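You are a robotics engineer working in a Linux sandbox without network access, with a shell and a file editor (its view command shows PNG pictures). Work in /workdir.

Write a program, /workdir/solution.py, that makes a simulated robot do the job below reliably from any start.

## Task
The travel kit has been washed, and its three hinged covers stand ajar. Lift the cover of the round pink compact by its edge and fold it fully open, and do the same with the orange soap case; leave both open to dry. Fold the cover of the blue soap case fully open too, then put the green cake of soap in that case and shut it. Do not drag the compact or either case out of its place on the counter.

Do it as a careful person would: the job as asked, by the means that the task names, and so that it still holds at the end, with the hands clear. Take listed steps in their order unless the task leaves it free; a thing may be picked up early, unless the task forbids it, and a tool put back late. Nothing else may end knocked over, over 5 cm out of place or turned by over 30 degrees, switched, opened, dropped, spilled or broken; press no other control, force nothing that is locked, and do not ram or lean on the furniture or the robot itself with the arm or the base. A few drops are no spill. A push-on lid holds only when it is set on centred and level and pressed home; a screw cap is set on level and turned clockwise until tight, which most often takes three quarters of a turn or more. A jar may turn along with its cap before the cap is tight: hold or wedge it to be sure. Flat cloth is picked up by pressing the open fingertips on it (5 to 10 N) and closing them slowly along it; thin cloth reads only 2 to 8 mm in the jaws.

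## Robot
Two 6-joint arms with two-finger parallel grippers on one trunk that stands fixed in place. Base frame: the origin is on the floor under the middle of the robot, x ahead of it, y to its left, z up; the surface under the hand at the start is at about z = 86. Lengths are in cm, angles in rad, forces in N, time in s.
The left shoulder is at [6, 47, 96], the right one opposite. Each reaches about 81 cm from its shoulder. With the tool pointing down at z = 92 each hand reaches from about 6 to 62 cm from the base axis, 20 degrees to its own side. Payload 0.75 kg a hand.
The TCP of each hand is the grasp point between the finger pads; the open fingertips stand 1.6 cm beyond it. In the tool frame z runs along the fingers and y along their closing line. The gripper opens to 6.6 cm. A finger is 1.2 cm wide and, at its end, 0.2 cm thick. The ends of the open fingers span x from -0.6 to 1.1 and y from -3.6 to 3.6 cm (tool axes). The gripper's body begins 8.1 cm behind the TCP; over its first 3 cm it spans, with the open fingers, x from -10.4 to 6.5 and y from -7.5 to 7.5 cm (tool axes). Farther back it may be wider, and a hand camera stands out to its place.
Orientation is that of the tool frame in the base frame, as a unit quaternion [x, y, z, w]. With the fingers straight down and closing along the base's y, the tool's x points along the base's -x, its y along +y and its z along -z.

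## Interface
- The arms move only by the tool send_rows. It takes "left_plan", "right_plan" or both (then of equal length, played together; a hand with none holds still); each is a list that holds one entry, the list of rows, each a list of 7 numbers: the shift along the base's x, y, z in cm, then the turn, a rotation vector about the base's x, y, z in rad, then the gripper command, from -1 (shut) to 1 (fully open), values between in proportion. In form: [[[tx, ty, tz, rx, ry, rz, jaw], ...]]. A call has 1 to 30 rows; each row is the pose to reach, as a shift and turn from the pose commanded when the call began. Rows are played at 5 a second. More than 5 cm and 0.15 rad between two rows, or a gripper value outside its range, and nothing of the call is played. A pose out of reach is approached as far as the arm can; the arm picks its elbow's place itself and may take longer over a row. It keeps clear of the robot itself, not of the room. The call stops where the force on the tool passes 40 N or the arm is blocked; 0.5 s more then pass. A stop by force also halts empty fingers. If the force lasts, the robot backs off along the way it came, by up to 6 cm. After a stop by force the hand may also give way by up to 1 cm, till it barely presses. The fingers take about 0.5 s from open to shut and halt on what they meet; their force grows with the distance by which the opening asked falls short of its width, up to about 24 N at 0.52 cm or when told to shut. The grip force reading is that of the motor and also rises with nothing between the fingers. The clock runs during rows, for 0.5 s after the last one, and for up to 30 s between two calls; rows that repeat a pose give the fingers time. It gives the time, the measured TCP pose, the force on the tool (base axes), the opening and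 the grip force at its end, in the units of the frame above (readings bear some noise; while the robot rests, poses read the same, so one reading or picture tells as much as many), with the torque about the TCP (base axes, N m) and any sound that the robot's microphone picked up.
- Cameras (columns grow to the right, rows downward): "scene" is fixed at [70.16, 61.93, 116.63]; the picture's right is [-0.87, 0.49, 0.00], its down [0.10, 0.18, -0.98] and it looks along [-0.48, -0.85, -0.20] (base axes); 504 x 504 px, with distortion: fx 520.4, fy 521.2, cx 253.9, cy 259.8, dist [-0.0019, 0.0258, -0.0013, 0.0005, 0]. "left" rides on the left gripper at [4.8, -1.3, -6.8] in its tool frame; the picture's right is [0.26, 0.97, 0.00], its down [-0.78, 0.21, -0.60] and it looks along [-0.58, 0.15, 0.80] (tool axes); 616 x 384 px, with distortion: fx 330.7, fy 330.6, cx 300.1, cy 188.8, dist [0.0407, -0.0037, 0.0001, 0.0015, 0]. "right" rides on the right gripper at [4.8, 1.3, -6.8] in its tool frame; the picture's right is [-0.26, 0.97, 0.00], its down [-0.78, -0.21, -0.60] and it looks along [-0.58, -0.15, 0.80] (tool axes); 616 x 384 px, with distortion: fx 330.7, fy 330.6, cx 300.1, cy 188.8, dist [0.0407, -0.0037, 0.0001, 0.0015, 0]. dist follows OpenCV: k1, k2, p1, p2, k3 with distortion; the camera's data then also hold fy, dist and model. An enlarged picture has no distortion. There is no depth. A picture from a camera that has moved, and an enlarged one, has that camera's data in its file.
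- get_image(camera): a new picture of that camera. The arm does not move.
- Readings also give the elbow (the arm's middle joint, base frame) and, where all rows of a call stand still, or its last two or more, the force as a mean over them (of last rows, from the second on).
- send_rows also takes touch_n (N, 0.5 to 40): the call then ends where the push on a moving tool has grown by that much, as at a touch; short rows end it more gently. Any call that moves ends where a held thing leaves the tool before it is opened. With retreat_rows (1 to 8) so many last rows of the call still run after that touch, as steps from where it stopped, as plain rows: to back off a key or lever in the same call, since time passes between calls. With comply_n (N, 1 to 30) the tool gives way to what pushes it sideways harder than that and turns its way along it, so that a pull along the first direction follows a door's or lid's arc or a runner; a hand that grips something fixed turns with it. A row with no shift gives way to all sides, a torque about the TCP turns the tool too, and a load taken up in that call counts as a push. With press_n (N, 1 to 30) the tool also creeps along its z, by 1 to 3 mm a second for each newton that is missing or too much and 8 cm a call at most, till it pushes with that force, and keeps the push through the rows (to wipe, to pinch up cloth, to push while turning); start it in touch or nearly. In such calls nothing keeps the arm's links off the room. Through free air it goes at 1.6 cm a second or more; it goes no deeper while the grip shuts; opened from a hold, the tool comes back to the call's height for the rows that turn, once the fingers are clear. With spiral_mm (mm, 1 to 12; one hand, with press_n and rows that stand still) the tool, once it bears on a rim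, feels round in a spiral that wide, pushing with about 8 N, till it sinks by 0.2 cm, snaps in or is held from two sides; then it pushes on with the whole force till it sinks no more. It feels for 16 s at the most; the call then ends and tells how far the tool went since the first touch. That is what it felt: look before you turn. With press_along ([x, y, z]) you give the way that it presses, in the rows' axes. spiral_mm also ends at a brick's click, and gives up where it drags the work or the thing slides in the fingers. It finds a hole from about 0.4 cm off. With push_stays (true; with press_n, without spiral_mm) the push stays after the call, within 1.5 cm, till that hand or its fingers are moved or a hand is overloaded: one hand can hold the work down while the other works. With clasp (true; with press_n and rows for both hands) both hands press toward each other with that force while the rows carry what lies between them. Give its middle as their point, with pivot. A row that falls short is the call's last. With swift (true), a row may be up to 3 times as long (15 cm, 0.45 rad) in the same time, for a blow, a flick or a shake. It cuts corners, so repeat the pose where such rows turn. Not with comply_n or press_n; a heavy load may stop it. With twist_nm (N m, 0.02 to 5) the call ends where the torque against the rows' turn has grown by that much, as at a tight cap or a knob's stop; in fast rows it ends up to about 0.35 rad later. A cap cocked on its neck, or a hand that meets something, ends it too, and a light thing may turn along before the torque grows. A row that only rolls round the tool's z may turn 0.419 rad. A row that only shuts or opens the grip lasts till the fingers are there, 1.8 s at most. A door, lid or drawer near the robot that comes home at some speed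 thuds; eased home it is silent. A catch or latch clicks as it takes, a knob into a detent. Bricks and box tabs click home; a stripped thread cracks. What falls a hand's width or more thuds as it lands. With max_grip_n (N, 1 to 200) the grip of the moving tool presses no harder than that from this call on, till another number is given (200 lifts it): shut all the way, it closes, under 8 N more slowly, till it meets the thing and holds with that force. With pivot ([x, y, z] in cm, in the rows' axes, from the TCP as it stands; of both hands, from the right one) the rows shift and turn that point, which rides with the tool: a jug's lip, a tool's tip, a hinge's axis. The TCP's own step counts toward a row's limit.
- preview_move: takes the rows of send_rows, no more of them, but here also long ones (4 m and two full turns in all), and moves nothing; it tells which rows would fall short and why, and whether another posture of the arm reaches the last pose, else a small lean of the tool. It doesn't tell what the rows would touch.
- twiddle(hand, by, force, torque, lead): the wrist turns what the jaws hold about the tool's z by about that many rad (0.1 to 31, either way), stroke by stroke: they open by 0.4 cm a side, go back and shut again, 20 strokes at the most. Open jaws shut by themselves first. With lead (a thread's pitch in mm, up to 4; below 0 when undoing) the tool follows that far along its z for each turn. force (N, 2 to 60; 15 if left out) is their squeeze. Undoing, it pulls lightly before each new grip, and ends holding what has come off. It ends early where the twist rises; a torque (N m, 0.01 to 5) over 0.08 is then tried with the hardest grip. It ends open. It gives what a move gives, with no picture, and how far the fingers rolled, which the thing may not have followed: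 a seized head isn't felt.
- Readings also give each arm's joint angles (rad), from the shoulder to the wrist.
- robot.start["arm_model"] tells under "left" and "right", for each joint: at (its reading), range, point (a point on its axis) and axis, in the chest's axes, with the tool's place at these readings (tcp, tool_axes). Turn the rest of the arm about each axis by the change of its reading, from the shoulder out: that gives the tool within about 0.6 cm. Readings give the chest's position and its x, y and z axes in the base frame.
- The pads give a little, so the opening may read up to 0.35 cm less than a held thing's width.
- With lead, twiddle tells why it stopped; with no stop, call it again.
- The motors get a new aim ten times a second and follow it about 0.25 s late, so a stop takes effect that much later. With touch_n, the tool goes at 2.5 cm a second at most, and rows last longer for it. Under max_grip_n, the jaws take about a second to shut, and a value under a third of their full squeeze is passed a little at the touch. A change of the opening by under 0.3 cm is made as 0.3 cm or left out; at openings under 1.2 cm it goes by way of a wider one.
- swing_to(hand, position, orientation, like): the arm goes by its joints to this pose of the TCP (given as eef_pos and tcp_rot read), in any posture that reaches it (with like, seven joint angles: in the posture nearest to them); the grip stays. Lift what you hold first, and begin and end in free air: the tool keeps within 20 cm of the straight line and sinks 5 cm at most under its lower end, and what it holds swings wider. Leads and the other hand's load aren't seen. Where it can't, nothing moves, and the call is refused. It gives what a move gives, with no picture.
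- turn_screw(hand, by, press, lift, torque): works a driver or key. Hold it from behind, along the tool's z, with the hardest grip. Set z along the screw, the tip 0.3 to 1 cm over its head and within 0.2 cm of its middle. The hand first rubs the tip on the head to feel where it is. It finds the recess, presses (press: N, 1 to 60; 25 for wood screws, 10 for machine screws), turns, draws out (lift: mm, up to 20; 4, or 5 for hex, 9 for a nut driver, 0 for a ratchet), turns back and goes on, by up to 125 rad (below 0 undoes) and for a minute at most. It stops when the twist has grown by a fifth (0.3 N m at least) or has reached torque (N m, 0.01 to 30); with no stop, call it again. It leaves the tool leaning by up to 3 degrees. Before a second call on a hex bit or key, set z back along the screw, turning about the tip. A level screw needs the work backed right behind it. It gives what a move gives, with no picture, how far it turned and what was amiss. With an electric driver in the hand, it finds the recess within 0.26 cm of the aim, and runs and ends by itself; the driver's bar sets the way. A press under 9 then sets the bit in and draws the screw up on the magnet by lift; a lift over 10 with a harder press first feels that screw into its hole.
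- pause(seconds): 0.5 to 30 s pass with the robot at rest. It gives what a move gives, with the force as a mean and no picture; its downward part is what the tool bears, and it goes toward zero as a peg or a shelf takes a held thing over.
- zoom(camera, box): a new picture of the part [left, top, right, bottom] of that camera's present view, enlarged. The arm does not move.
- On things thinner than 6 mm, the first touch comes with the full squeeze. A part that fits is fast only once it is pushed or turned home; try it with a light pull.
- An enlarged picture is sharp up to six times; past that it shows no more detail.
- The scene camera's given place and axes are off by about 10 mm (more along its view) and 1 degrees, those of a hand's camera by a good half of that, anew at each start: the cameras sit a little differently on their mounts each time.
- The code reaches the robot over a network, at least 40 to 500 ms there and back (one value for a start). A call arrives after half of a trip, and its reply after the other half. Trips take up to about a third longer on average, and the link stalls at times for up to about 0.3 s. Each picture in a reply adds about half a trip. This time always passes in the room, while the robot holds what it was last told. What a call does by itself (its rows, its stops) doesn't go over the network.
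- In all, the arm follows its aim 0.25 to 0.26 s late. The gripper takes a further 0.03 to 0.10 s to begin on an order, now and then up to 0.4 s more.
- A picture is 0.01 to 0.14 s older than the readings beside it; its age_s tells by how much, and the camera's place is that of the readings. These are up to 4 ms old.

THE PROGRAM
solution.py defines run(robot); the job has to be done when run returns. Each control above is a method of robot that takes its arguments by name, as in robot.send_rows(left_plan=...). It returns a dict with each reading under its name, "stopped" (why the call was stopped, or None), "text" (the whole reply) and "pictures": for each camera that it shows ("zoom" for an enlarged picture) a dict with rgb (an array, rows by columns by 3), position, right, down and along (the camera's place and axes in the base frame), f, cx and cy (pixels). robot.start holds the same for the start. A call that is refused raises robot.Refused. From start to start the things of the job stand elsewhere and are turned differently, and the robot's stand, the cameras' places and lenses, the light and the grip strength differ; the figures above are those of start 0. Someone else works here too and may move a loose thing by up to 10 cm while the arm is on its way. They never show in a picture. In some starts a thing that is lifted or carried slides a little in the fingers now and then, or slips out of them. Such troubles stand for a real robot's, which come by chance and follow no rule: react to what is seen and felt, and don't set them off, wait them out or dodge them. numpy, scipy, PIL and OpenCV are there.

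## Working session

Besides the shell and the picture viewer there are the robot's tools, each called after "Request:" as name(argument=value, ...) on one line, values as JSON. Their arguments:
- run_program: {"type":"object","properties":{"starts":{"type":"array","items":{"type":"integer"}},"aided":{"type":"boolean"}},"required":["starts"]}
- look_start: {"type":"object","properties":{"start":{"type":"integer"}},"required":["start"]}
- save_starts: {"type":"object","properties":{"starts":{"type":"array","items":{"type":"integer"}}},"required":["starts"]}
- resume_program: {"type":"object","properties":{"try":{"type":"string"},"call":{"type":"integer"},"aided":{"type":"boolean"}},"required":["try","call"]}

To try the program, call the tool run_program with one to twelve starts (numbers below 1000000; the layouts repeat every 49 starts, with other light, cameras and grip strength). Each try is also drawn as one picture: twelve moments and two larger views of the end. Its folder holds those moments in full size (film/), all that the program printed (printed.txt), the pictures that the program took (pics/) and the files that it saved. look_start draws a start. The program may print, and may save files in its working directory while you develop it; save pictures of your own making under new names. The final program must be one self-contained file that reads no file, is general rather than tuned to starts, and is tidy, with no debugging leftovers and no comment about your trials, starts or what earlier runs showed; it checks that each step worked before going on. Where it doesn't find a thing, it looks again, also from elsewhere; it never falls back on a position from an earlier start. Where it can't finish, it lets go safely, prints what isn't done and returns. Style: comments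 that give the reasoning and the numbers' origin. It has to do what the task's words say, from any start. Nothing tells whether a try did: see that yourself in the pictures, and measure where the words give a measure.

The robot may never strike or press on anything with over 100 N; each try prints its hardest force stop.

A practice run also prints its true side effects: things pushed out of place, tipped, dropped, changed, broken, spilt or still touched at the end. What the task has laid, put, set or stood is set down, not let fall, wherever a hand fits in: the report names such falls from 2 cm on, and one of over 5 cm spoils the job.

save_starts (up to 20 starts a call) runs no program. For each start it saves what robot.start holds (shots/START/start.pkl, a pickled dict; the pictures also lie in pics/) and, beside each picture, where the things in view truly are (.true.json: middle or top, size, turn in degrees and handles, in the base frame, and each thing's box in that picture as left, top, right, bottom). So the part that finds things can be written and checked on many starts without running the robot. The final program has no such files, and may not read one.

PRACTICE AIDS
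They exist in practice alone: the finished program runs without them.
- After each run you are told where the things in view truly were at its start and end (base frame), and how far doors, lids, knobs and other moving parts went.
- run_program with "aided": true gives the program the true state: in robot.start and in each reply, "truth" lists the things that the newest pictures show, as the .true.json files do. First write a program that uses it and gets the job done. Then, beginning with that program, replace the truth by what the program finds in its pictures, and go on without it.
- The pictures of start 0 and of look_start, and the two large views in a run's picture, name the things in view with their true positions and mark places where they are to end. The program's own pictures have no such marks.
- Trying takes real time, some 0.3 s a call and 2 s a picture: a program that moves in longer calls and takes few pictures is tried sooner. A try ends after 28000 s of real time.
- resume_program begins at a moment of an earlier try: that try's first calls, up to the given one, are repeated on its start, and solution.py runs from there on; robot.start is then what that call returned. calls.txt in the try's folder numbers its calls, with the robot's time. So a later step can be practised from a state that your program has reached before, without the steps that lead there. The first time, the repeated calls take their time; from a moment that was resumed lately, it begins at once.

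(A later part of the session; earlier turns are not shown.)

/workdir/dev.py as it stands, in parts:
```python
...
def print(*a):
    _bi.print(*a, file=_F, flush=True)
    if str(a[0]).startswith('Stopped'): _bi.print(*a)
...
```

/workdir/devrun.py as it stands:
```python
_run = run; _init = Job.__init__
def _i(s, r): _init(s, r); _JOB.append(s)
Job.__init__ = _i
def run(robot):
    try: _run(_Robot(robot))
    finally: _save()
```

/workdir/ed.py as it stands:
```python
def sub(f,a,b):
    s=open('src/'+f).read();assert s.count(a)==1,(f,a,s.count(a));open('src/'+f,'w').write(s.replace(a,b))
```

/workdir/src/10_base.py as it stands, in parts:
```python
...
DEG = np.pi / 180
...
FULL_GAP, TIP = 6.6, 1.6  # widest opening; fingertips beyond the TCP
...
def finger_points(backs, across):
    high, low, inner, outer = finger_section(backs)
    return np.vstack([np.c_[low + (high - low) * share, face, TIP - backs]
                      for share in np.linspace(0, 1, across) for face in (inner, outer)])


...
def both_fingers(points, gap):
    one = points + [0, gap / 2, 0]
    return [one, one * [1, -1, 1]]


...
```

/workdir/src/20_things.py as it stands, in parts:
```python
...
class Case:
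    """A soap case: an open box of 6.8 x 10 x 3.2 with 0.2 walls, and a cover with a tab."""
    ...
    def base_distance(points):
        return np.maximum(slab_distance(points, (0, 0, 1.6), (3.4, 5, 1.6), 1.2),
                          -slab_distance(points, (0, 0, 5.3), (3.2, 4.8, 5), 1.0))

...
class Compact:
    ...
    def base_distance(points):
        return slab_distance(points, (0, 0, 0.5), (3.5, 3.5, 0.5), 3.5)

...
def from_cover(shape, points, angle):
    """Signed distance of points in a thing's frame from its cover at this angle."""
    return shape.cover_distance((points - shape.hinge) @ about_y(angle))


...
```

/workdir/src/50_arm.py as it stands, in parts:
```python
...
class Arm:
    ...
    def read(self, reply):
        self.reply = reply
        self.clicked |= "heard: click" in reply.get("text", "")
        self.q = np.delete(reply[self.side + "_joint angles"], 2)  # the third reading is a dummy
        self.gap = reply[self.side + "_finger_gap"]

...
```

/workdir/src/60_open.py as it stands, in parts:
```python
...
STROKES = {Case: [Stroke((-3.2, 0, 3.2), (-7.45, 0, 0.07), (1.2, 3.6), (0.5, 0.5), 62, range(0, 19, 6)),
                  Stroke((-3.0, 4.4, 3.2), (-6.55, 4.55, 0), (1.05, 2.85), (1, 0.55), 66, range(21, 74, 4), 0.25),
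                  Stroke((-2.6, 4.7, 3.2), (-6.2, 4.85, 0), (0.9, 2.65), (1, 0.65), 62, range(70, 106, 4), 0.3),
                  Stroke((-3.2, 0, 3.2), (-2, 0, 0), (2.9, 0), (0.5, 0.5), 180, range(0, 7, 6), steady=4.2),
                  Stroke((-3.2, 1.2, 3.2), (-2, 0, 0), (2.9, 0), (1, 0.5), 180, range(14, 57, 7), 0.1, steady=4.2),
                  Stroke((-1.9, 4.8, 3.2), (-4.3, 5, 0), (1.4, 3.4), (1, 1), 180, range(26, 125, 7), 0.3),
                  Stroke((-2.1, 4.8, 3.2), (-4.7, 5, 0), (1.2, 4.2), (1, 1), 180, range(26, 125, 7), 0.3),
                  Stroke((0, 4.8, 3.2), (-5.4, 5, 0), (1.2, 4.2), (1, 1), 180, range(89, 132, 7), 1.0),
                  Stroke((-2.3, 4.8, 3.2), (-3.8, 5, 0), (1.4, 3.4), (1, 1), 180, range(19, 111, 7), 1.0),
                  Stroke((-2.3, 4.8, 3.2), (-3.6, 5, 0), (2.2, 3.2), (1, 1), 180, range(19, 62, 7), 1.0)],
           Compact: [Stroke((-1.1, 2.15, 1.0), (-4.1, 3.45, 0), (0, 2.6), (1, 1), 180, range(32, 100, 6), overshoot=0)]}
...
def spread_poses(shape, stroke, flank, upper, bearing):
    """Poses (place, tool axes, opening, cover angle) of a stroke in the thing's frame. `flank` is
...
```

View /workdir/v/a.png

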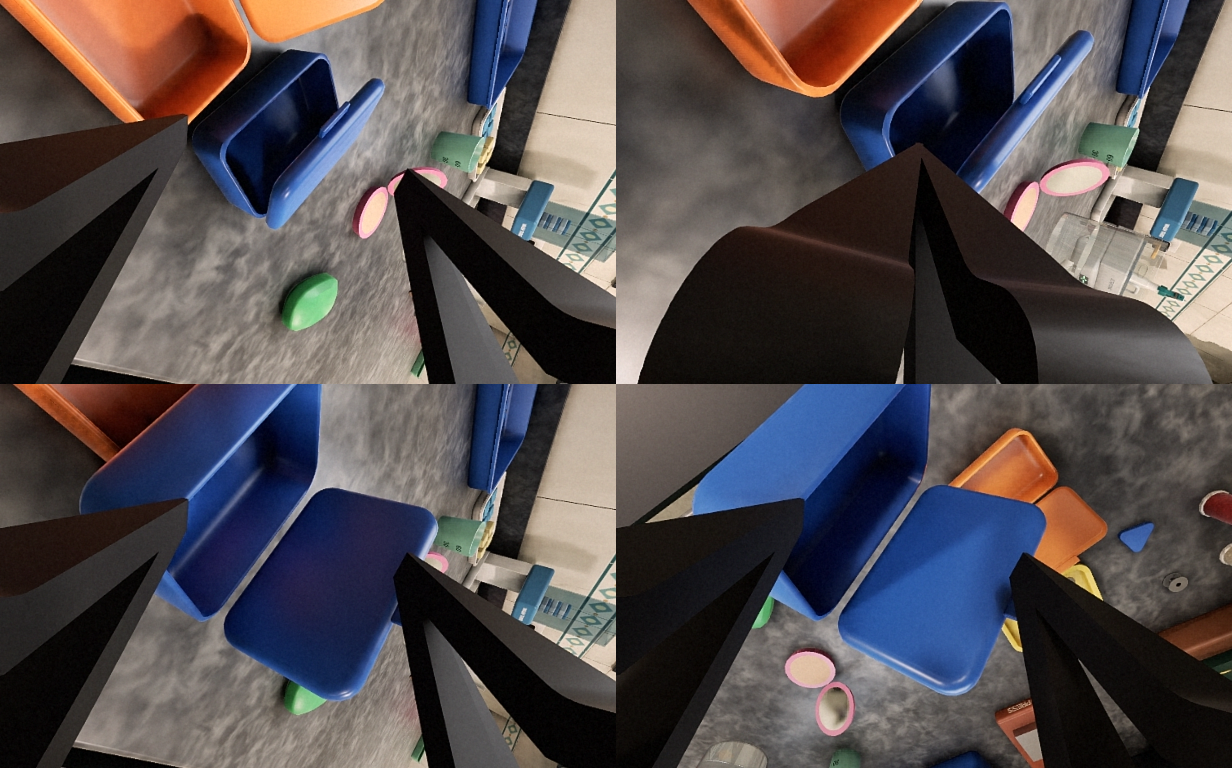

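```bash
cd /workdir; for s in 119 131; do echo == $s; awk '/^plan blue/{n++} n==2' runs/032_start$s/dev.log | cut -c1-150 | head -20; done; python3 tcontact.py 032_start119 102 119 2;  python3 tcontact.py 032_start131 105 124 2
```

```text
== 119
plan blue case left [ 9.   -1.    1.   19.    0.84  0.04  1.25  1.    3.42]
#104 e[1 1 2] gap 6.6/6.6 F[ 17 -14   5] g0 51.9 10.2 87.6 131 0 67.4 |
 #105 view 20 blue case q 0.79 seen 1.00 est [ 52.26   9.64 130.43  68.09] chg [ 0.03 -0.03 -0.08] true [51.9, 10.2, 87.6, 131.0, 0, 67.4]
#110 e[ 1  1 -2] gap 1.3/1.3 F[-22  10  -4] g0 51.9 10.2 87.6 131 0 67.4 |
 #111 entry 21 blue case q 0.86 seen 0.39 est [ 52.34   9.62 130.24  67.72] chg [ 0.02 -0.07  0.07] true [51.9, 10.2, 87.6, 131.0, 0, 67.4]
#112 e[-1  0  0] gap 1.3/1.3 F[ 5 -3  5] g0 51.9 10.2 87.6 131 0 67.4 |
#113 e[0 0 0] gap 1.3/1.3 F[2 1 6] g0 51.9 10.2 87.6 131 0 67.4 |
#114 e[ 2 -2  9] gap 1.3/1.3 F[-12   6   7] g0 51.8 10.4 88.1 131 6 67.4 |
#115 e[ 2 -3 10] gap 1.3/1.3 F[ 4 -2 12] g0 51.8 10.4 88.1 131 6 67.4 |
sunk 0.50
#117 e[3 1 9] gap 3.9/4.1 F[14 -6  1] g0 51.7 10.8 87.7 133 1 90.8 |
#118 e[3 2 9] gap 4.1/4.5 F[12 -5  0] g0 51.5 10.7 87.8 133 2 92 |
#119 e[0 0 2] gap 3.5/3.7 F[-3  1 -8] g0 51.6 10.6 88.4 135 5 92.1 |
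#121 e[0 1 1] gap 0.0/0.0 F[ 1 -1 -9] g22 51.4 9.8 89.7 96 71 93.7 |
#124 e[-2  1  0] gap 0.0/0.0 F[-15  12  -7] g22 51.4 9.8 89.7 96 71 93.7 |
#127 e[2 0 0] gap 6.6/6.6 F[ 13 -12   6] g0 51.4 9.8 89.7 96 71 93.7 |
#129 e[ 0  1 -1] gap 6.6/6.6 F[-12  17  -6] g0 51.4 9.8 89.7 96 71 93.7 |
#131 e[ 1 -2 -2] gap 6.6/6.6 F[-14   8  -8] g0 51.4 9.8 89.7 96 71 93.7 |
#133 e[ 1 -1  0] gap 6.6/6.6 F[10 -2  7] g0 51.4 9.8 89.7 96 71 93.7 |
#135 e[-1  2 -1] gap 6.6/6.6 F[-10 -15  -8] g0 51.4 9.8 89.7 96 71 93.7 |
== 131
plan blue case right [ 6.    1.    1.   33.    0.78  0.18  0.63  0.02  7.14]
#109 e[ 0 -1 -1] gap 6.6/6.6 F[19  9  0] g0 55.8 -8.3 87.6 55 0 62.7 |
 #110 view 20 blue case q 0.93 seen 1.00 est [55.27 -8.78 54.65 63.18] chg [0.05 0.   0.15] true [55.8, -8.3, 87.6, 55.0, 0, 62.7]
#112 e[-2  1 -2] gap 0.0/0.0 F[-23 -13  -4] g26 55.8 -8.3 87.6 55 0 62.7 |
 #113 entry 21 blue case q 0.85 seen 0.56 est [55.27 -8.77 54.7  63.27] chg [-0.01  0.01 -0.02] true [55.8, -8.3, 87.6, 55.0, 0, 62.7]
#114 e[-1  0 -2] gap 0.0/0.0 F[5 1 6] g26 55.8 -8.3 87.6 55 0 62.7 |
#115 e[0 0 0] gap 0.0/0.0 F[-22 -12  -2] g26 55.8 -8.3 87.6 55 0 62.7 |
#116 e[ 4  3 14] gap 0.0/0.0 F[19  9 16] g26 55.8 -8.3 87.6 55 0 62.7 |
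#117 e[ 2  2 13] gap 0.0/0.0 F[ 2  1 -4] g26 55.7 -8.4 87.9 55 4 62.7 |
sunk -0.00
#119 e[2 0 6] gap 4.7/4.8 F[23 12  0] g0 55.2 -9.1 87.7 49 1 101.6 |
#120 e[2 0 8] gap 5.0/5.2 F[16  8  1] g0 54.9 -8.9 87.7 51 1 106 |
#121 e[1 1 9] gap 5.1/5.6 F[19  9  2] g0 54.8 -8.7 87.7 52 1 107.4 |
  #122 STOP stopped in row 1 (right hand): the force on the tool passed its limit at 40 N (the readings are from after the stop); the commanded pose i
#122 e[0 0 0] gap 4.4/5.6 F[6 4 2] g0 54.9 -9.1 88.3 47 8 103.5 |
#124 e[ 0 -1  5] gap 0.0/0.0 F[20 13  0] g26 55 -9.1 89.7 68 71 105.8 |
#126 e[0 0 0] gap 0.0/0.0 F[19  8  1] g26 55 -9.1 89.7 68 71 105.8 |
#129 e[0 0 0] gap 6.6/6.6 F[ 0 -1 -9] g0 55 -9.1 89.7 68 71 105.8 |
#131 e[0 0 0] gap 6.6/6.6 F[-16  -8  -6] g0 55 -9.1 89.7 68 71 105.8 |
#133 e[-1  1 -5] gap 6.6/6.6 F[5 5 6] g0 55 -9.1 89.7 68 71 105.8 |
112 gap 1.3 a 67.4 yaw 0.0 ez 0 | low 0.58 [-1.71 -4.22  3.75] b0.65 s0.0 | up 0.80 [-6.86 -4.59 -0.74] b4.80 s0.5
113 gap 1.3 a 67.4 yaw 0.0 ez 0 | low 0.09 [-2.14 -4.71  3.27] b2.05 s0.0 | up 0.35 [-5.8  -4.96 -0.35] b5.35 s0.3
114 gap 1.3 a 67.4 yaw 0.0 ez 9 | low -0.09 [-2.5  -4.87  3.  ] b2.60 s0.0 | up 0.50 [-5.19 -4.96 -0.5 ] b5.35 s0.2
115 gap 1.3 a 67.4 yaw 0.0 ez 10 | low -0.09 [-2.63 -4.8   3.07] b2.80 s0.1 | up 0.47 [-5.06 -5.12 -0.46] b5.35 s0.2
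117 gap 3.9 a 90.8 yaw 2.0 ez 9 | low -0.10 [-2.86 -4.68  2.9 ] b2.75 s0.0 | up 0.07 [-3.32 -5.02 -0.07] b3.65 s0.0
118 gap 4.1 a 92.0 yaw 2.0 ez 9 | low -0.09 [-3.03 -4.5   3.05] b2.80 s0.1 | up -0.06 [-3.71 -4.94  0.06] b4.05 s0.1
119 gap 3.5 a 92.1 yaw 4.0 ez 2 | low 0.33 [-2.49 -4.44  3.53] b2.70 s0.0 | up 0.08 [-3.49 -5.   -0.08] b3.55 s0.0
114 gap 0.0 a 62.7 yaw 0.0 ez -2 | low 0.51 [-1.84  4.41  3.71] b0.00 s1.0 | up 0.77 [-6.62  5.27 -0.5 ] b4.90 s0.9
115 gap 0.0 a 62.7 yaw 0.0 ez 0 | low 0.09 [-2.09  4.71  3.27] b1.05 s1.0 | up 0.47 [-5.76  5.26 -0.39] b5.45 s1.0
116 gap 0.0 a 62.7 yaw 0.0 ez 14 | low 0.07 [-2.19  4.74  3.27] b1.35 s1.0 | up 0.43 [-5.72  5.22 -0.37] b5.70 s1.0
117 gap 0.0 a 62.7 yaw 0.0 ez 13 | low 0.01 [-2.05  4.8   3.21] b1.20 s1.0 | up 0.41 [-5.88  5.18 -0.35] b5.75 s0.9
119 gap 4.7 a 101.6 yaw -6.0 ez 6 | low -0.04 [-3.04  4.42  3.16] b2.05 s1.0 | up -0.00 [-4.45  4.98  0.  ] b4.70 s1.0
120 gap 5.0 a 106.0 yaw -4.0 ez 8 | low -0.01 [-3.05  4.39  3.19] b1.85 s1.0 | up -0.04 [-4.5   4.93  0.04] b4.75 s1.0
121 gap 5.1 a 107.4 yaw -3.0 ez 9 | low 0.06 [-2.9   4.45  3.26] b1.80 s1.0 | up -0.36 [-3.85  4.63  0.36] b4.20 s1.0
122 gap 4.4 a 103.5 yaw -8.0 ez 0 | low 0.65 [-2.49  4.03  3.85] b2.05 s1.0 | up -0.37 [-3.79  4.63  0.37] b3.95 s1.0
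124 gap 0.0 a 105.8 yaw 13.0 ez 5 | low 4.39 [1.69 3.97 7.59] b0.00 s1.0 | up 1.83 [-6.65  5.14 -1.76] b2.85 s1.0
```

```bash
cd /workdir; for r in 028 029 030 031 032; do python3 sm.py $r; done | awk '/plans/{s=$1} /^ +#/ && ($2=="blue"||$2=="oran") && $4<10 && NF>8 {print $4, $5*$6, $7, $2, $3, s, $8,$9,$10,$11,$12,$13}' | grep -v "^[03] .* oran" | sort -n -k1,1 -k2,2 -k3,3 | cut -c1-90
```

```text
0 -1 0 blue l 031_start96 a30>60 d0.0 y0 ez13  
0 -1 0 blue l 032_start145 a30>61 d0.0 y0 ez13  
0 1 0 blue r 030_start29 a30>63 d0.2 y0 ez16  
0 1 0 blue r 031_start78 a30>61 d0.2 y0 ez16  
0 1 0 blue r 032_start127 a30>62 d0.1 y-1 ez16  
0 1 12 blue r 028_start10 a30>60 d0.1 y0 ez18  
0 1 12 blue r 028_start12 a30>63 d0.1 y0 ez19  
0 1 18 blue l 031_start91 a30>61 d0.2 y0 ez17  
0 1 18 blue l 032_start140 a30>61 d0.1 y-1 ez17  
0 11160 0 blue r 032_start127 0 a55>-0 d0.1 y0  
1 -1 29 oran l 031_start63 a30>65 d0.2 y-2 ez5  
1 -1 37 blue l 031_start62 a30>64 d0.2 y2 ez13  
1 -1 37 blue l 031_start68 a30>66 d0.1 y-1 ez11  
1 -1 57 blue r 032_start131 a30>63 d1.2 y-17 ez12  
1 -1 69 blue r 030_start11 a30>72 d0.6 y-2 ez12  
1 -1 70 blue r 028_start11 a21>21 d0.0 y0 LOST1 <Stopped: no
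1 1 33 blue l 031_start67 a30>66 d0.2 y2 ez12  
1 1 33 blue l 032_start119 a30>67 d0.4 y2 ez11  
1 1 49 blue l 028_start7 a30>65 d0.5 y0 ez19  
1 1 49 blue r 028_start8 a30>64 d0.2 y-2 ez18  
1 1 53 blue r 032_start106 a30>60 d0.4 y-5 ez19  
1 1 56 blue l 028_start2 a30>66 d0.1 y-1 ez18  
1 1 57 blue l 030_start2 a30>67 d0.4 y-2 ez13  
1 1 57 blue l 032_start118 a30>65 d0.3 y1 ez17  
1 1 57 blue r 031_start65 a30>66 d0.2 y1 ez11  
1 1 61 blue l 030_start20 a30>67 d0.3 y-1 ez17  
1 1 61 blue l 031_start63 a30>66 d0.2 y0 ez14  
1 1 65 blue r 030_start33 a30>69 d0.2 y2 ez14  
1 1 69 blue l 031_start64 a30>70 d0.2 y-2 ez13  
2 -1 74 blue l 032_start130 a30>130 d11.7 y107 TILT65 ez7 <Stopped:
2 1 74 blue r 031_start89 a30>54 d0.4 y-6 ez17  
2 1 86 blue r 030_start17 a30>66 d0.1 y3 ez15  
2 1 94 blue l 031_start77 a30>65 d0.0 y-1 ez14  
2 1 94 blue l 032_start126 a30>68 d0.1 y-1 ez15  
2 1 94 blue r 030_start43 a30>70 d0.1 y3 ez19  
2 1 94 blue r 031_start87 a30>69 d0.1 y3 ez14  
2 1 98 blue r 030_start48 a30>66 d0.3 y1 ez21  
2 1 98 blue r 032_start146 a30>70 d0.3 y0 ez20  
4 -1 35 blue l 031_start68 a66>130 d0.1 y-1 ez13  
4 -1 56 blue l 030_start29 a105>130 d0.1 y-1 ez13  
4 1 35 blue l 031_start78 a123>130 d0.1 y0 ez13 LOST1 
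4 1 35 blue r 032_start127 a62>130 d0.4 y0 ez18  
4 1 56 blue r 030_start11 a72>130 d0.3 y1 ez14  
4 1 56 blue r 032_start106 a60>130 d0.2 y-2 ez20  
5 -1 47 blue r 031_start65 a66>130 d0.7 y5 ez11  
5 1 33 blue r 028_start10 a60>130 d1.3 y-2 ez14  
5 1 40 blue l 028_start12 a63>130 d0.7 y-6 TILT4 ez15 
5 1 47 blue l 028_start2 a66>130 d0.8 y6 ez17  
5 1 47 blue l 028_start7 a65>130 d0.8 y-6 ez18  
5 1 47 blue l 030_start2 a67>130 d0.8 y7 ez14  
5 1 47 blue l 031_start67 a66>130 d0.8 y5 ez11  
5 1 54 blue l 030_start20 a67>130 d0.8 y7 ez17  
5 1 61 blue r 031_start62 a64>130 d0.8 y2 ez17  
5 1 61 blue r 031_start89 a54>130 d0.8 y-6 ez16  
5 1 68 blue r 028_start8 a55>130 d0.6 y-3 ez18  
5 1 110 blue l 031_start87 a69>130 d0.8 y-1 ez13  
5 1 110 blue r 031_start91 a61>130 d0.4 y-3 ez14  
5 1 124 blue l 028_start8 a64>55 d1.5 y14 LOST1 el1 
6 1 33 blue l 030_start29 a63>105 d1.3 y-2 ez5  
6 1 33 blue l 031_start78 a61>123 d1.0 y-4 TILT4 ez9 LOST1
6 1 33 blue r 032_start131 a63>106 d1.1 y13 TILT71 ez8 LOST10
6 1 54 blue l 031_start64 a70>130 d1.0 y5 ez11  
6 1 54 blue l 031_start96 a60>130 d1.0 y3 ez11  
6 1 54 blue r 030_start33 a69>130 d0.9 y-5 ez13  
6 1 61 blue l 031_start63 a66>130 d0.8 y2 TILT5 ez15 
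6 1 82 blue r 030_start17 a66>130 d0.7 y0 TILT4 ez16 
6 1 103 blue r 031_start77 a65>130 d0.6 y1 TILT4 ez17 
6 1 110 blue r 032_start140 a61>130 d0.6 y0 TILT4 ez14 
6 1 117 blue r 030_start48 a66>130 d0.9 y1 TILT6 ez21 
6 1 124 blue l 030_start43 a70>130 d0.8 y-2 TILT4 ez13 
7 -1 110 blue l 032_start145 a61>130 d0.9 y1 ez6  
7 1 124 blue l 032_start146 a70>130 d0.6 y-2 TILT4 ez7 
8 1 96 blue r 032_start126 a68>130 d0.4 y0 ez16  
9 -1 19 blue l 032_start119 a67>94 d0.6 y-35 TILT71 ez9 <Stopped:
9 1 26 blue l 032_start140 a61>61 d1.4 y5 TILT7 ez11 
9 1 61 blue l 032_start118 a65>130 d0.8 y2 ez17  
```

```bash
cd /workdir; sed -n '1,3p;116,126p' runs/032_start131/calls.txt | cut -c1-200; sed -n '94,104p' runs/032_start130/calls.txt | cut -c1-200; cat build.sh exp.py; cat tplan.py
```

```text
1 1.3 s swing_to
2 5.5 s send_rows
3 6.5 s send_rows
116 234.9 s send_rows
117 235.9 s send_rows
118 241.1 s send_rows
119 245.1 s send_rows
120 246.8 s send_rows
121 252.9 s send_rows
122 253.8 s send_rows
123 255.4 s send_rows
124 257.4 s send_rows
125 258.2 s swing_to
126 260.3 s send_rows
94 190.0 s send_rows
95 191.0 s send_rows
96 196.0 s send_rows
97 197.4 s send_rows
98 198.9 s send_rows
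99 200.5 s send_rows
100 201.8 s send_rows
101 203.2 s send_rows
102 204.6 s send_rows
103 206.8 s send_rows
104 209.3 s send_rows
#!/bin/bash
# ./build.sh exp [run call] : core + hooks + exp.py (+ state of that run at that call); ./build.sh dev : core + hooks ; ./build.sh : final
cd /workdir
case "$1" in
exp) cat src/*.py dev.py exp.py > solution.py
  [ -n "$2" ] && python3 -c "
import pickle,base64;print('_CALL=$3;_STATE=%r'%base64.b64encode(pickle.load(open('runs/$2/snap.pkl','rb'))[$3]))" >> solution.py;;
dev) cat src/*.py dev.py devrun.py > solution.py;;
*) cat src/*.py > solution.py;;
esac
python3 -m py_compile solution.py && rm -rf __pycache__
def run(robot):
    try:
        J = Job(_Robot(robot)); arm = J.arms[1]; J.arms[0].park(); arm.park(); rng = np.random.default_rng(0)
        for base in ([0.6, -0.3, 1.9, 0.5, 1.0, 0.3], [0.5, 0.2, 1.2, -0.6, 0.7, -0.4], [0.3, -0.1, 1.5, 1.3, 0.9, 1.0]):
            base = np.array(base); arm.follow([base])
            for _ in range(14): arm.follow([base + rng.uniform(-0.05, 0.05, 6)], hold=4)
    finally: _save()
import pickle,sys,time,glob
exec(''.join(open(f).read() for f in sorted(glob.glob('src/*.py'))))
np.set_printoptions(precision=2,suppress=True,linewidth=200)
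L=pickle.load(open('layouts.pkl','rb'))
class R: start=pickle.load(open('shots/0/start.pkl','rb'))
for s in [int(a) for a in sys.argv[1:]]:
    J=Job(R);W=J.world;o=L[s];line='%2d'%s
    for k,a in(('compact',50),('orange',29.8),('blue',29.8),('soap',0)): W.reset(getattr(W,k),[*o[k][:2],(o[k][2]+90)*DEG,a*DEG])
    for th in W.things[:3]:
        goal=th.shape.full_open if th is W.blue else W.free_angle(th);line+=' G%.0f'%(goal/DEG)*int(goal<th.shape.full_open)
        while not J.stands_at(th,goal):
            try: arm,lk,st,info=best_plan(J.arms,th,opening_choices(th,goal))
            except GiveUp as e:
                line+=' | %s FAIL at %.0f'%(th.name[4],th.pose[3]/DEG)
                th.pose[3]=66*DEG if th.pose[3]<0.6 else th.shape.full_open;continue
            line+=' | %s%d b%d'%(arm.side[0],info[0],info[3])+(' r%.1f'%info[6])*int(info[6]<1.5)+(' e%.2f'%info[4])*int(info[4]<0.7)+(' j%.1f'%info[5])*int(info[5]>0.5)+(' x%.1f'%info[7])*int(info[7]>0.5);th.pose[3]=min(st[-1][3]+DEG,th.shape.full_open)
    print(line,flush=True)
```

```bash
cd /workdir; cat > solution.py <<'E'
import cv2, numpy as np
def run(robot):
    r = robot.get_image(camera='scene')
    T = [t for t in r['truth'] if t['name'].startswith('soap case')]
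    for t in T: print(t)
    p = r['pictures']['scene']
    for side in ('left', 'right'):
        print(side, robot.start.get(side + '_eef_pos'), robot.start.get(side + '_finger_gap'))
    side = min(('left', 'right'), key=lambda s: robot.start[s + '_eef_pos'][2])
    d = np.array(robot.start[side + '_eef_pos']) - p['position']
    u = np.array([d @ p['right'], d @ p['down']]) / (d @ p['along']) * p['f'] + [p['cx'], p['cy']]
    box = np.clip([u[0] - 60, u[1] - 60, u[0] + 60, u[1] + 60], 0, 503)
    z = robot.zoom(camera='scene', box=[int(b) for b in box])['pictures']['zoom']['rgb']
    cv2.imwrite('z_scene.png', z[..., ::-1])
    h = robot.get_image(camera=side)['pictures'][side]['rgb']
    cv2.imwrite('z_hand.png', h[..., ::-1])
E
```

```text
(no output)
```

Request:
resume_program(try="032_start131", call=122, aided=true)

```text
start 131: the program ran to its end; ended at 254 s after 3 calls; force stops 1, the hardest at 40 N; side effects: soap case is still touched; picture: runs/033_start131/film.png
truly, at the start (base frame, cm): compact lid middle [51.0, -20.0, 90.0], turned to 50.0 degrees (shut 0.0, open 125.0); soap case lid middle [56.3, -8.4, 91.5], turned to 29.8 degrees (shut 0.0, open 130.0); soap case lid middle [40.2, 13.0, 91.5], turned to 29.8 degrees (shut 0.0, open 130.0); cake of soap middle [31.5, -13.2, 87.3], turned -12.0 degrees; soap case middle [57.0, -8.6, 87.6], turned 72.0 degrees; soap case middle [39.5, 13.0, 87.6], turned -90.0 degrees; powder compact middle [49.5, -20.0, 86.5], turned -90.0 degrees; measuring jug middle [59.4, -45.0, 93.2], turned -60.0 degrees; press stud middle [51.6, 21.5, 86.7], turned -96.0 degrees; press stud middle [51.5, 24.2, 86.7], turned -100.0 degrees; press stud middle [54.1, 21.6, 86.7],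 turned -91.0 degrees; stud tray middle [53.9, 23.0, 86.7], turned -90.0 degrees; press stud middle [51.8, 26.8, 86.7], turned -88.0 degrees; press stud middle [54.1, 24.4, 86.7], turned -100.0 degrees; press stud middle [54.2, 26.9, 86.7], turned -99.0 degrees; dosing cup middle [69.4, -29.0, 89.0], turned 0.0 degrees
truly, at the end (base frame, cm): compact lid middle [55.3, -19.6, 89.8], turned to 125.0 degrees (shut 0.0, open 125.0); soap case lid middle [50.9, -5.4, 92.5], turned to 103.6 degrees (shut 0.0, open 130.0); soap case lid middle [45.5, 13.0, 91.6], turned to 130.0 degrees (shut 0.0, open 130.0); cake of soap middle [31.5, -13.2, 87.3], turned -12.0 degrees; soap case middle [54.9, -8.8, 88.1], turned 50.0 degrees; powder compact middle [49.6, -19.8, 86.5], turned -88.0 degrees; dosing cup middle [69.4, -29.0, 89.0], turned 0.0 degrees; soap case middle [39.4, 13.1, 87.6], turned -91.0 degrees; clothes peg middle [81.1, -11.9, 86.9], turned -92.0 degrees; clothes peg middle [81.2, -3.4, 86.9], turned -88.0 degrees; peg tray middle [82.9, -9.0, 88.0], turned -90.0 degrees; peg jaw middle [83.0, -11.5, 86.9], turned to -0.0 degrees (shut 0.0, open 22.0); peg jaw middle [83.0, -3.3, 86.9], turned to -0.0 degrees (shut 0.0, open 22.0); clothes peg middle [84.0, -11.6, 86.9], turned -89.0 degrees; clothes peg middle [84.0, -3.4, 86.9], turned -92.0 degrees; press stud middle [51.6, 21.5, 86.7], turned -96.0 degrees
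truly, parts that move: compact lid turns from 0 (shut) to 125 (open) degrees: 50 at the start, 49.9 to 125 on the way, 125 at the end; soap case lid turns from 0 (shut) to 130 (open) degrees: 29.8 at the start, 29.8 to 29.8 on the way, 29.8 at the end; soap case lid turns from 0 (shut) to 130 (open) degrees: 29.8 at the start, 29.8 to 29.8 on the way, 29.8 at the end; press lever turns from 0 (shut) to 38 (open) degrees: -0 at the start, -0 to -0 on the way, -0 at the end; peg jaw turns from 0 (shut) to 22 (open) degrees: -0 at the start, -0 to -0 on the way, -0 at the end; soap case lid turns from 0 (shut) to 130 (open) degrees: 29.8 at the start, 29.8 to 59.6 on the way, 59.5 at the end; soap case lid turns from 0 (shut) to 130 (open) degrees: 29.8 at the start, 29.8 to 130 on the way, 130 at the end; soap case lid turns from 0 (shut) to 130 (open) degrees: 59.5 at the start, 59.5 to 59.5 on the way, 59.5 at the end
{'name': 'soap case lid', 'centre': [50.9, -5.5, 92.5], 'handles': [[50.0, -4.8, 96.1]], 'moves': 'turns', 'axis': [-0.68, -0.73, -0.03], 'pivot': [52.3, -6.7, 89.5], 'now': 103.5, 'shut_open': [0.0, 130.0]}
{'name': 'soap case lid', 'centre': [45.5, 13.0, 91.6], 'handles': [[47.7, 13.0, 94.6]], 'moves': 'turns', 'axis': [0.01, 1.0, 0.0], 'pivot': [42.8, 13.0, 89.3], 'now': 130.0, 'shut_open': [0.0, 130.0]}
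{'name': 'soap case', 'centre': [54.9, -9.1, 88.3], 'size': [10.0, 6.8, 3.2], 'yaw': 47.0, 'tilt': 8, 'foot_top_z': [86.1, 90.5]}
{'name': 'soap case', 'centre': [39.4, 13.1, 87.6], 'size': [10.0, 6.8, 3.2], 'yaw': -91.0, 'tilt': 0, 'foot_top_z': [86.0, 89.2]}
left [27.69, 47.04, 115.48] 6.58
right [53.11, -10.54, 91.18] 4.42
```

```bash
cd /workdir; ./build.sh dev; python3 - <<'E'
import cv2,numpy as np
a=cv2.imread('runs/033_start131/z_scene.png');b=cv2.imread('runs/033_start131/z_hand.png')
b=cv2.resize(b,None,fx=a.shape[0]/b.shape[0],fy=a.shape[0]/b.shape[0])
cv2.imwrite('v/a.png',np.hstack([a,b]))
E
```

```text
(no output)
```

View /workdir/v/a.png

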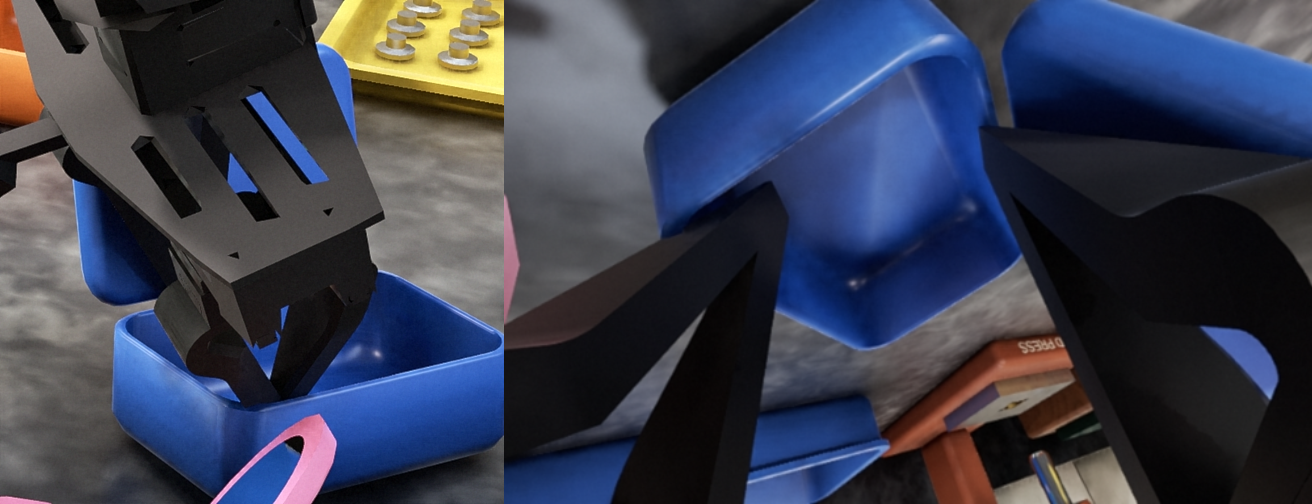

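```bash
cd /workdir; cat tsearch.py; cat > tself.py <<'E'
import glob
exec(''.join(open(f).read() for f in sorted(glob.glob('src/*.py'))))
FIN=finger_points(np.arange(0,7,0.1),7)
for i,s in enumerate(STROKES[Case]):
  for up in (1,-1):
    out=[]
    for b in s.bearings:
        P=spread_poses(Case,s,1,up,b*DEG);m=9;lowdeep=9;el=[]
        for place,tool,op,a in P:
            F=[f@tool.T+place for f in both_fingers(FIN,op)];U=F[up<0];Lo=F[up>0]
            if op>2: m=min(m,Case.base_distance(U).min())
            lowdeep=min(lowdeep,Case.base_distance(Lo).min())
        U=(both_fingers(FIN,P[-1][2])[up<0]@P[-1][1].T+P[-1][0]);d=from_cover(Case,U,P[-1][3]);j=d.argmin()
        out.append('b%d:%.1f/%.2f/%.0f/%.1f'%(b,m,lowdeep,P[-1][3]/DEG,TIP-FIN[j,2]))
    print('S%d'%i,up,' '.join(out))
E
timeout 300 python3 tself.py
```

```text
from troom import *
def valid(st,start):
    """self-geometry at a mid bearing"""
    out=[]
    for b in st.bearings:
        poses=spread_poses(Case,st,1,1,b*DEG)
        if poses[-1][3]<min(st.until,129)*DEG: continue
        def slit(p,t,o,a): return from_cover(Case,np.vstack(both_fingers(FINGER,o))@t.T+p,start*DEG).min() if a<start*DEG else 0
        while len(poses)>3 and slit(*poses[1])>0.45: poses=poses[1:]
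        if slit(*poses[0])<0.25: continue
        ok=True
        for p,t,o,a in poses:
            up,lo=[f@t.T+p for f in both_fingers(FINGER,o)];a=max(a,start*DEG)
            body=HAND_BODY@t.T+p
            if Case.base_distance(lo).min()<-0.2 or Case.base_distance(up).min()<0.25 or from_cover(Case,lo,a).min()<0.3 or from_cover(Case,body,min(a,130*DEG)).min()<0.8: ok=False
        if ok: out.append(b)
    return out
fam={}
for hx,r,(b0,b1) in product((-2.3,-1.2,0),(3.0,3.6,4.2,4.8,5.4),((1.1,2.2),(1.4,3.4),(1.2,4.2),(1.1,4.9),(2.2,4.6),(2.2,3.2))):
    fam['F%g r%g %g/%g'%(hx,r,b0,b1)]=Stroke((hx,4.8,3.2),(-r,5,0),(b0,b1),(1,1),180,range(19,132,7))
if __name__=='__main__':
  keep={}
  for k,st in fam.items():
    for start in (60,80):
        v=valid(st._replace(bearings=(54,89,117)),start)
        if len(v)>=2: keep[k,start]=st
  print(len(keep),[k for k in keep]);pickle.dump(list(keep),open('/tmp/keep.pkl','wb'))
S0 1 b0:1.4/-0.02/62/3.0 b6:1.4/-0.01/62/3.6 b12:1.4/-0.01/62/3.1 b18:1.4/-0.03/62/3.3
S0 -1 b0:1.4/-0.02/62/3.0 b6:1.4/-0.02/62/3.0 b12:1.4/-0.06/62/3.1 b18:1.4/-0.08/62/3.2
S1 1 b21:1.4/0.01/66/2.8 b25:1.4/0.01/66/2.6 b29:1.4/0.01/66/2.7 b33:1.4/0.01/66/2.7 b37:1.4/0.01/66/2.7 b41:1.5/0.01/66/2.4 b45:1.5/0.01/66/2.4 b49:1.5/0.01/66/2.4 b53:1.5/0.01/66/2.2 b57:1.5/0.00/66/2.2 b61:1.6/0.00/66/2.6 b65:1.6/0.00/66/2.3 b69:1.6/0.00/66/2.3 b73:1.7/-0.00/67/2.5
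S1 -1 b21:1.4/0.01/66/2.6 b25:1.4/0.01/66/2.6 b29:1.5/0.01/66/2.7 b33:1.5/0.01/66/2.7 b37:1.5/0.01/66/2.4 b41:1.5/0.01/66/2.4 b45:1.5/0.01/66/2.4 b49:1.6/0.00/66/2.5 b53:1.6/0.00/66/2.2 b57:1.6/0.00/66/2.2 b61:1.6/0.00/66/2.3 b65:1.7/0.00/66/2.3 b69:1.7/-0.00/66/2.3 b73:1.8/-0.01/66/2.5
S2 1 b70:1.7/0.00/62/2.1 b74:1.8/-0.00/62/2.2 b78:1.8/-0.00/62/2.2 b82:1.8/-0.01/62/2.2 b86:1.9/-0.01/62/2.3 b90:1.9/-0.01/62/2.3 b94:2.0/-0.01/62/2.3 b98:1.9/-0.02/62/2.5 b102:2.0/-0.02/62/2.5
S2 -1 b70:1.8/-0.00/62/2.2 b74:1.8/-0.00/62/2.2 b78:1.9/-0.01/62/2.2 b82:1.9/-0.01/62/2.2 b86:1.9/-0.01/62/2.3 b90:2.0/-0.04/62/2.3 b94:2.0/-0.03/62/2.3 b98:2.0/-0.03/62/2.5 b102:2.0/-0.06/62/2.5
S3 1 b0:1.0/-0.02/145/0.0 b6:1.0/-0.05/145/0.0
S3 -1 b0:1.0/-0.02/145/0.0 b6:1.0/-0.08/145/0.0
S4 1 b14:1.0/0.00/144/0.0 b21:1.0/0.00/145/0.0 b28:1.0/-0.00/144/0.0 b35:1.0/-0.00/144/0.0 b42:1.0/-0.00/144/0.0 b49:1.0/0.00/144/0.0 b56:1.0/-0.00/143/0.0
S4 -1 b14:1.0/0.00/144/0.0 b21:1.0/-0.00/145/0.0 b28:1.0/0.00/144/0.0 b35:1.0/-0.00/144/0.0 b42:1.0/-0.00/144/0.0 b49:1.0/0.00/144/0.0 b56:1.0/-0.00/144/0.0
S5 1 b26:0.9/-0.00/147/0.0 b33:1.0/-0.00/147/0.0 b40:1.0/-0.00/146/0.0 b47:1.0/-0.00/146/0.0 b54:1.0/-0.00/146/0.0 b61:1.0/-0.00/146/0.0 b68:1.0/-0.00/147/0.0 b75:1.1/-0.00/147/0.0 b82:1.2/-0.00/144/0.0 b89:1.3/-0.00/142/0.0 b96:1.4/-0.00/141/0.0 b103:1.6/-0.00/140/0.0 b110:1.7/-0.01/140/0.0 b117:1.7/-0.01/140/0.0 b124:1.7/-0.02/140/0.0
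S5 -1 b26:0.9/-0.00/147/0.0 b33:1.0/-0.00/147/0.0 b40:1.0/-0.00/147/0.0 b47:1.0/-0.00/146/0.0 b54:1.0/-0.00/145/0.0 b61:1.0/0.00/148/0.0 b68:1.0/-0.00/145/0.0 b75:1.2/0.00/141/0.0 b82:1.3/-0.00/140/0.0 b89:1.4/-0.00/139/3.4 b96:1.5/-0.00/139/3.4 b103:1.7/-0.00/139/3.4 b110:1.8/-0.01/139/3.4 b117:1.8/-0.02/139/3.4 b124:1.8/-0.02/139/3.4
S6 1 b26:0.4/-0.00/163/0.0 b33:0.6/-0.00/156/0.0 b40:0.7/-0.00/156/0.0 b47:0.8/0.00/153/0.0 b54:0.9/-0.00/149/0.0 b61:1.0/0.00/153/0.0 b68:1.0/-0.00/146/0.0 b75:1.0/0.00/141/0.0 b82:1.0/-0.00/138/0.0 b89:1.1/-0.02/138/4.2 b96:1.2/-0.01/138/4.2 b103:1.3/-0.01/138/4.2 b110:1.3/-0.01/138/4.2 b117:1.3/-0.00/138/4.2 b124:1.3/-0.01/138/4.2
S6 -1 b26:0.5/-0.00/160/0.0 b33:0.6/-0.00/156/0.0 b40:0.7/-0.00/155/0.0 b47:0.9/0.00/148/0.0 b54:1.0/-0.00/152/0.0 b61:1.0/-0.00/144/0.0 b68:1.0/-0.03/138/0.0 b75:1.0/-0.03/138/4.2 b82:1.0/-0.09/138/4.2 b89:1.2/-0.04/138/4.2 b96:1.3/-0.07/138/4.2 b103:1.4/-0.06/138/4.2 b110:1.4/-0.01/138/4.2 b117:1.4/-0.01/138/4.2 b124:1.4/-0.01/138/4.2
S7 1 b89:1.6/-0.09/146/0.0 b96:1.7/-0.10/143/0.0 b103:1.8/-0.09/140/0.0 b110:1.9/-0.10/140/4.2 b117:1.9/-0.10/140/4.2 b124:1.9/-0.10/140/4.2 b131:1.9/-0.09/140/4.2
S7 -1 b89:1.7/-0.10/140/4.2 b96:1.8/-0.10/140/4.2 b103:1.9/-0.09/140/4.2 b110:1.9/-0.09/140/4.2 b117:1.9/-0.10/140/4.2 b124:1.9/-0.10/140/4.2 b131:1.9/-0.10/140/4.2
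S8 1 b19:0.3/-0.00/162/0.0 b26:0.4/0.00/161/0.0 b33:0.6/-0.00/156/0.0 b40:0.7/-0.00/154/0.0 b47:0.8/-0.00/154/0.0 b54:0.9/-0.00/150/0.0 b61:1.0/-0.00/150/0.0 b68:1.0/-0.00/154/0.0 b75:1.0/-0.00/149/0.0 b82:1.0/-0.00/145/0.0 b89:1.0/-0.00/142/0.0 b96:1.0/-0.00/140/0.0 b103:1.1/-0.00/140/0.0 b110:1.2/-0.00/140/0.0
S8 -1 b19:0.4/-0.00/163/0.0 b26:0.5/0.00/161/0.0 b33:0.6/0.00/155/0.0 b40:0.7/-0.00/156/0.0 b47:0.9/0.00/151/0.0 b54:1.0/-0.00/149/0.0 b61:1.0/-0.00/151/0.0 b68:1.0/-0.00/145/0.0 b75:1.0/-0.00/141/0.0 b82:1.0/-0.00/140/3.4 b89:1.1/-0.00/140/3.4 b96:1.2/-0.00/140/3.4 b103:1.3/-0.00/140/3.4 b110:1.3/-0.00/140/3.4
S9 1 b19:0.4/-0.00/157/0.0 b26:0.5/-0.00/153/0.0 b33:0.6/-0.00/151/0.0 b40:0.8/-0.00/150/0.0 b47:0.9/0.00/149/0.0 b54:1.0/-0.00/149/0.0 b61:1.0/-0.00/148/0.0
S9 -1 b19:0.4/-0.00/156/0.0 b26:0.6/-0.00/152/0.0 b33:0.7/-0.00/151/0.0 b40:0.9/-0.00/150/0.0 b47:1.0/-0.00/149/0.0 b54:1.0/-0.00/148/0.0 b61:1.0/-0.00/148/0.0
```

```bash
cd /workdir
python3 - <<'E'
from ed import sub
sub('60_open.py','(1.4, 3.4), (1, 1), 180, range(26, 125, 7), 0.3)','(1.4, 3.4), (1, 1), 180, range(40, 125, 7), 0.3)')
sub('60_open.py','(1.2, 4.2), (1, 1), 180, range(26, 125, 7), 0.3)','(1.2, 4.2), (1, 1), 180, range(54, 125, 7), 0.3)')
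sub('60_open.py','180, range(19, 111, 7), 1.0)','180, range(54, 111, 7), 1.0)')
sub('60_open.py','180, range(19, 62, 7), 1.0)','180, range(47, 62, 7), 1.0)')
E
sed -i "s/' | %s%d b%d'%(arm.side\[0\],info\[0\],info\[3\])/' | %s%d%s b%d'%(arm.side[0],info[0],'+-'[info[1]*info[2]<0],info[3])/" tplan.py
(timeout 560 python3 tplan.py $(seq 0 2 48) > /tmp/p0.txt &  timeout 560 python3 tplan.py $(seq 1 2 47) > /tmp/p1.txt; wait); sort -n /tmp/p0.txt /tmp/p1.txt; cat troom.py
```

```text
 0 | r0+ b50 | l0- b6 | l3+ b0 | r0- b6 | r4+ b42
 1 | r0+ b62 | l0- b6 | l3+ b0 | l1- b41 | r5+ b68
 2 | l0- b38 | l0- b12 | l3- b6 | l1+ b57 | l5+ b54
 3 | r0+ b56 | l0- b6 | l3+ b0 | r1+ b41 r1.2 | r5+ b54
 4 | r0+ b44 | l0- b6 | l3+ b6 | r0+ b12 | r3+ b0
 5 | r0+ b56 | l0- b6 | l3- b6 | l0+ b6 | l3+ b6
 6 | r0+ b62 x1.0 | l0- b6 | l3+ b6 | r1+ b29 | r4+ b49
 7 | r0+ b62 | l0- b6 | l3- b6 | l1+ b49 | l4+ b56
 8 | r0+ b56 | l0- b6 | l3- b6 | r1+ b53 | r9+ b61 e0.66
 9 | r0- b44 | l1- b29 | l3+ b0 | r1- b41 | r5+ b40
10 | r0+ b50 | l0- b6 | l3+ b6 | r0+ b12 | r5+ b40
11 | r0+ b50 G105 | l0- b6 | l3+ b0 | r1- b69 | r4+ b56
12 | r0+ b62 | l0- b12 | l3+ b0 | r0- b12 | l5+ b47
13 | r0+ b56 | l0- b6 | l3+ b0 | l1- b41 | r5+ b61
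14 | r0+ b50 | l1- b29 | l3+ b0 | l1+ b61 | l5+ b54
15 | r0+ b62 | l0- b12 | l3- b6 | l1+ b65 | l5+ b54
16 | r0+ b50 | l0+ b0 | l3+ b0 | r1+ b53 | r5- b47
17 | r0+ b62 | l0- b6 | l3- b6 | r2+ b82 r1.0 | r6+ b75
18 | r0+ b62 x1.0 | l0- b12 | l3- b6 | l1+ b37 x1.0 | l5+ b47
19 | r0+ b56 | l0- b6 | l3- b6 | l1- b41 | l4- b35
20 | r0+ b56 | l0- b6 | l3+ b0 | l1+ b57 r0.2 e0.69 | l9+ b61
21 | r0+ b56 | l0- b6 | l3- b6 | l1+ b33 | l4+ b28 r1.0 e0.68
22 | r0+ b62 | l0- b12 | l3- b6 | l2+ b94 | l6+ b82
23 | r0+ b56 | l0- b6 | l3+ b0 | r0- b6 | l4+ b28
24 | r0+ b56 | l0- b6 | l3+ b0 | l1- b45 | r5+ b68
25 | r0+ b56 | l0- b6 | l3- b6 | l1+ b41 | l5- b54
26 | r0+ b62 | l0- b12 | l3- b6 | l1+ b21 x1.0 | l6- b110 r1.1
27 | r0+ b62 | l0- b12 | l3- b6 | r0- b6 | l4+ b35
28 | r0+ b62 | l0- b12 | l3- b6 | l2+ b90 r1.3 | r8+ b103 r0.6 e0.49 x1.0
29 | r0+ b56 G105 | l0- b6 | l3- b6 | r0+ b0 | r4- b28 r1.1 e0.33
30 | r0+ b44 | l1- b29 | l4+ b14 | l1- b49 | r6+ b75
31 | r0+ b62 | l0- b12 | l3- b6 | l1+ b45 | l4+ b49
32 | r0+ b62 | l0- b6 | l3- b6 | l2- b70 r0.8 | l5- b68
33 | r0+ b56 | l0- b6 | l3+ b0 | r1- b61 r0.2 e0.44 x1.0 | r8+ b54 r0.0 x1.0
34 | r0+ b62 | l0- b12 | l3- b6 | l1+ b61 | l5- b61
35 | r0+ b44 | l1- b33 | l4+ b21 | l1- b41 | l4+ b56
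36 | r0+ b50 | l0- b6 | l3+ b0 | r2+ b86 r1.2 | r5+ b75
37 | r0+ b50 | l1- b29 | l3+ b0 | r1- b37 | r4+ b42
38 | r0+ b62 | l0- b12 | l3- b6 | l2+ b98 e0.47 | r6+ b68
39 | r0+ b50 | l0+ b0 | l3+ b0 | l2+ b78 | l6+ b75
40 | r0+ b62 | l0- b12 | l3- b6 | r2+ b74 r0.8 j0.7 | r6- b68
41 | r0+ b50 | l0- b6 | l3+ b0 | r0+ b12 | r5+ b47
42 | r0+ b50 | l0- b6 | l3+ b0 | l0+ b18 | l4+ b28 r0.6 e0.45
43 | r0+ b62 | l0- b6 | l3- b6 | r2+ b78 r0.1 e0.38 x1.0 | l6+ b124
44 | r0+ b50 | l0+ b0 | l3+ b0 | l1- b37 | l4- b28
45 | r0+ b56 | l0- b6 | l3+ b0 | r0+ b12 | r4+ b49 r1.3
46 | r0+ b62 | l0- b6 | l3- b6 | l1+ b65 | l5+ b47
47 | r0+ b62 | l0- b6 | l3- b6 | l0- b0 r0.9 e0.69 | l7- b110 r1.2
48 | r0+ b62 | l0- b12 | l3- b6 | r2+ b98 r-0.3 e0.37 j0.6 x1.0 | l7+ b124 e0.45 j0.8
"""best attainable room from things per layout and stroke"""
import pickle,sys,time,glob
exec(''.join(open(f).read() for f in sorted(glob.glob('src/*.py'))))
np.set_printoptions(precision=2,suppress=True,linewidth=200)
L=pickle.load(open('layouts.pkl','rb'))
class R: start=pickle.load(open('shots/0/start.pkl','rb'))
def options(J,th,choices):
    rows=[]
    for (c,poses,info),arm in product(choices,J.arms):
        P=np.array([arm.joints(p,t) for p,t,_,_ in th.placed(poses)]);jerk=np.abs(np.diff(P[1:-1],axis=0)).max()
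        if joint_margin(P)<0 or jerk>0.8: continue
        r=np.min([arm.room([P[k]],poses[k][2],[th]) for k in (0,1,-1,-2,*range(2,len(P)-2,3))],0)
        if min(r[1:])>LEAST_ROOM: rows.append((r[0],P[:,2].min()-CRANK,arm.side[0],info,r))
    return rows
def setup(s):
    J=Job(R);W=J.world;o=L[s]
    for k,a in(('compact',50),('orange',29.8),('blue',29.8),('soap',0)): W.reset(getattr(W,k),[*o[k][:2],(o[k][2]+90)*DEG,a*DEG])
    return J,W
if __name__=='__main__':
  print(len(HAND_BODY))
  for s in [int(a) for a in sys.argv[1:]] or range(49):
    J,W=setup(s);line=''
    for th,angs in ((W.compact,[50]),(W.orange,[29.8,60]),(W.blue,[29.8,60])):
        goal=th.shape.full_open if th is W.blue else W.free_angle(th)
        for a in angs:
            th.pose[3]=a*DEG;rows=options(J,th,opening_choices(th,goal))
            b=[max([r for r in rows if r[1]>lim],key=lambda r:r[0],default=None) for lim in (0.65,0.4,0)]
            if b[0] is None or b[0][0]<1.2: line+=' | %s%d '%(th.name[4],a)+' '.join('-' if r is None else '%.1f(%s%d b%d)'%(r[0],r[2],r[3][0],r[3][3]) for r in b)
        th.pose[3]=goal
    if line: print(s,line,flush=True)
```

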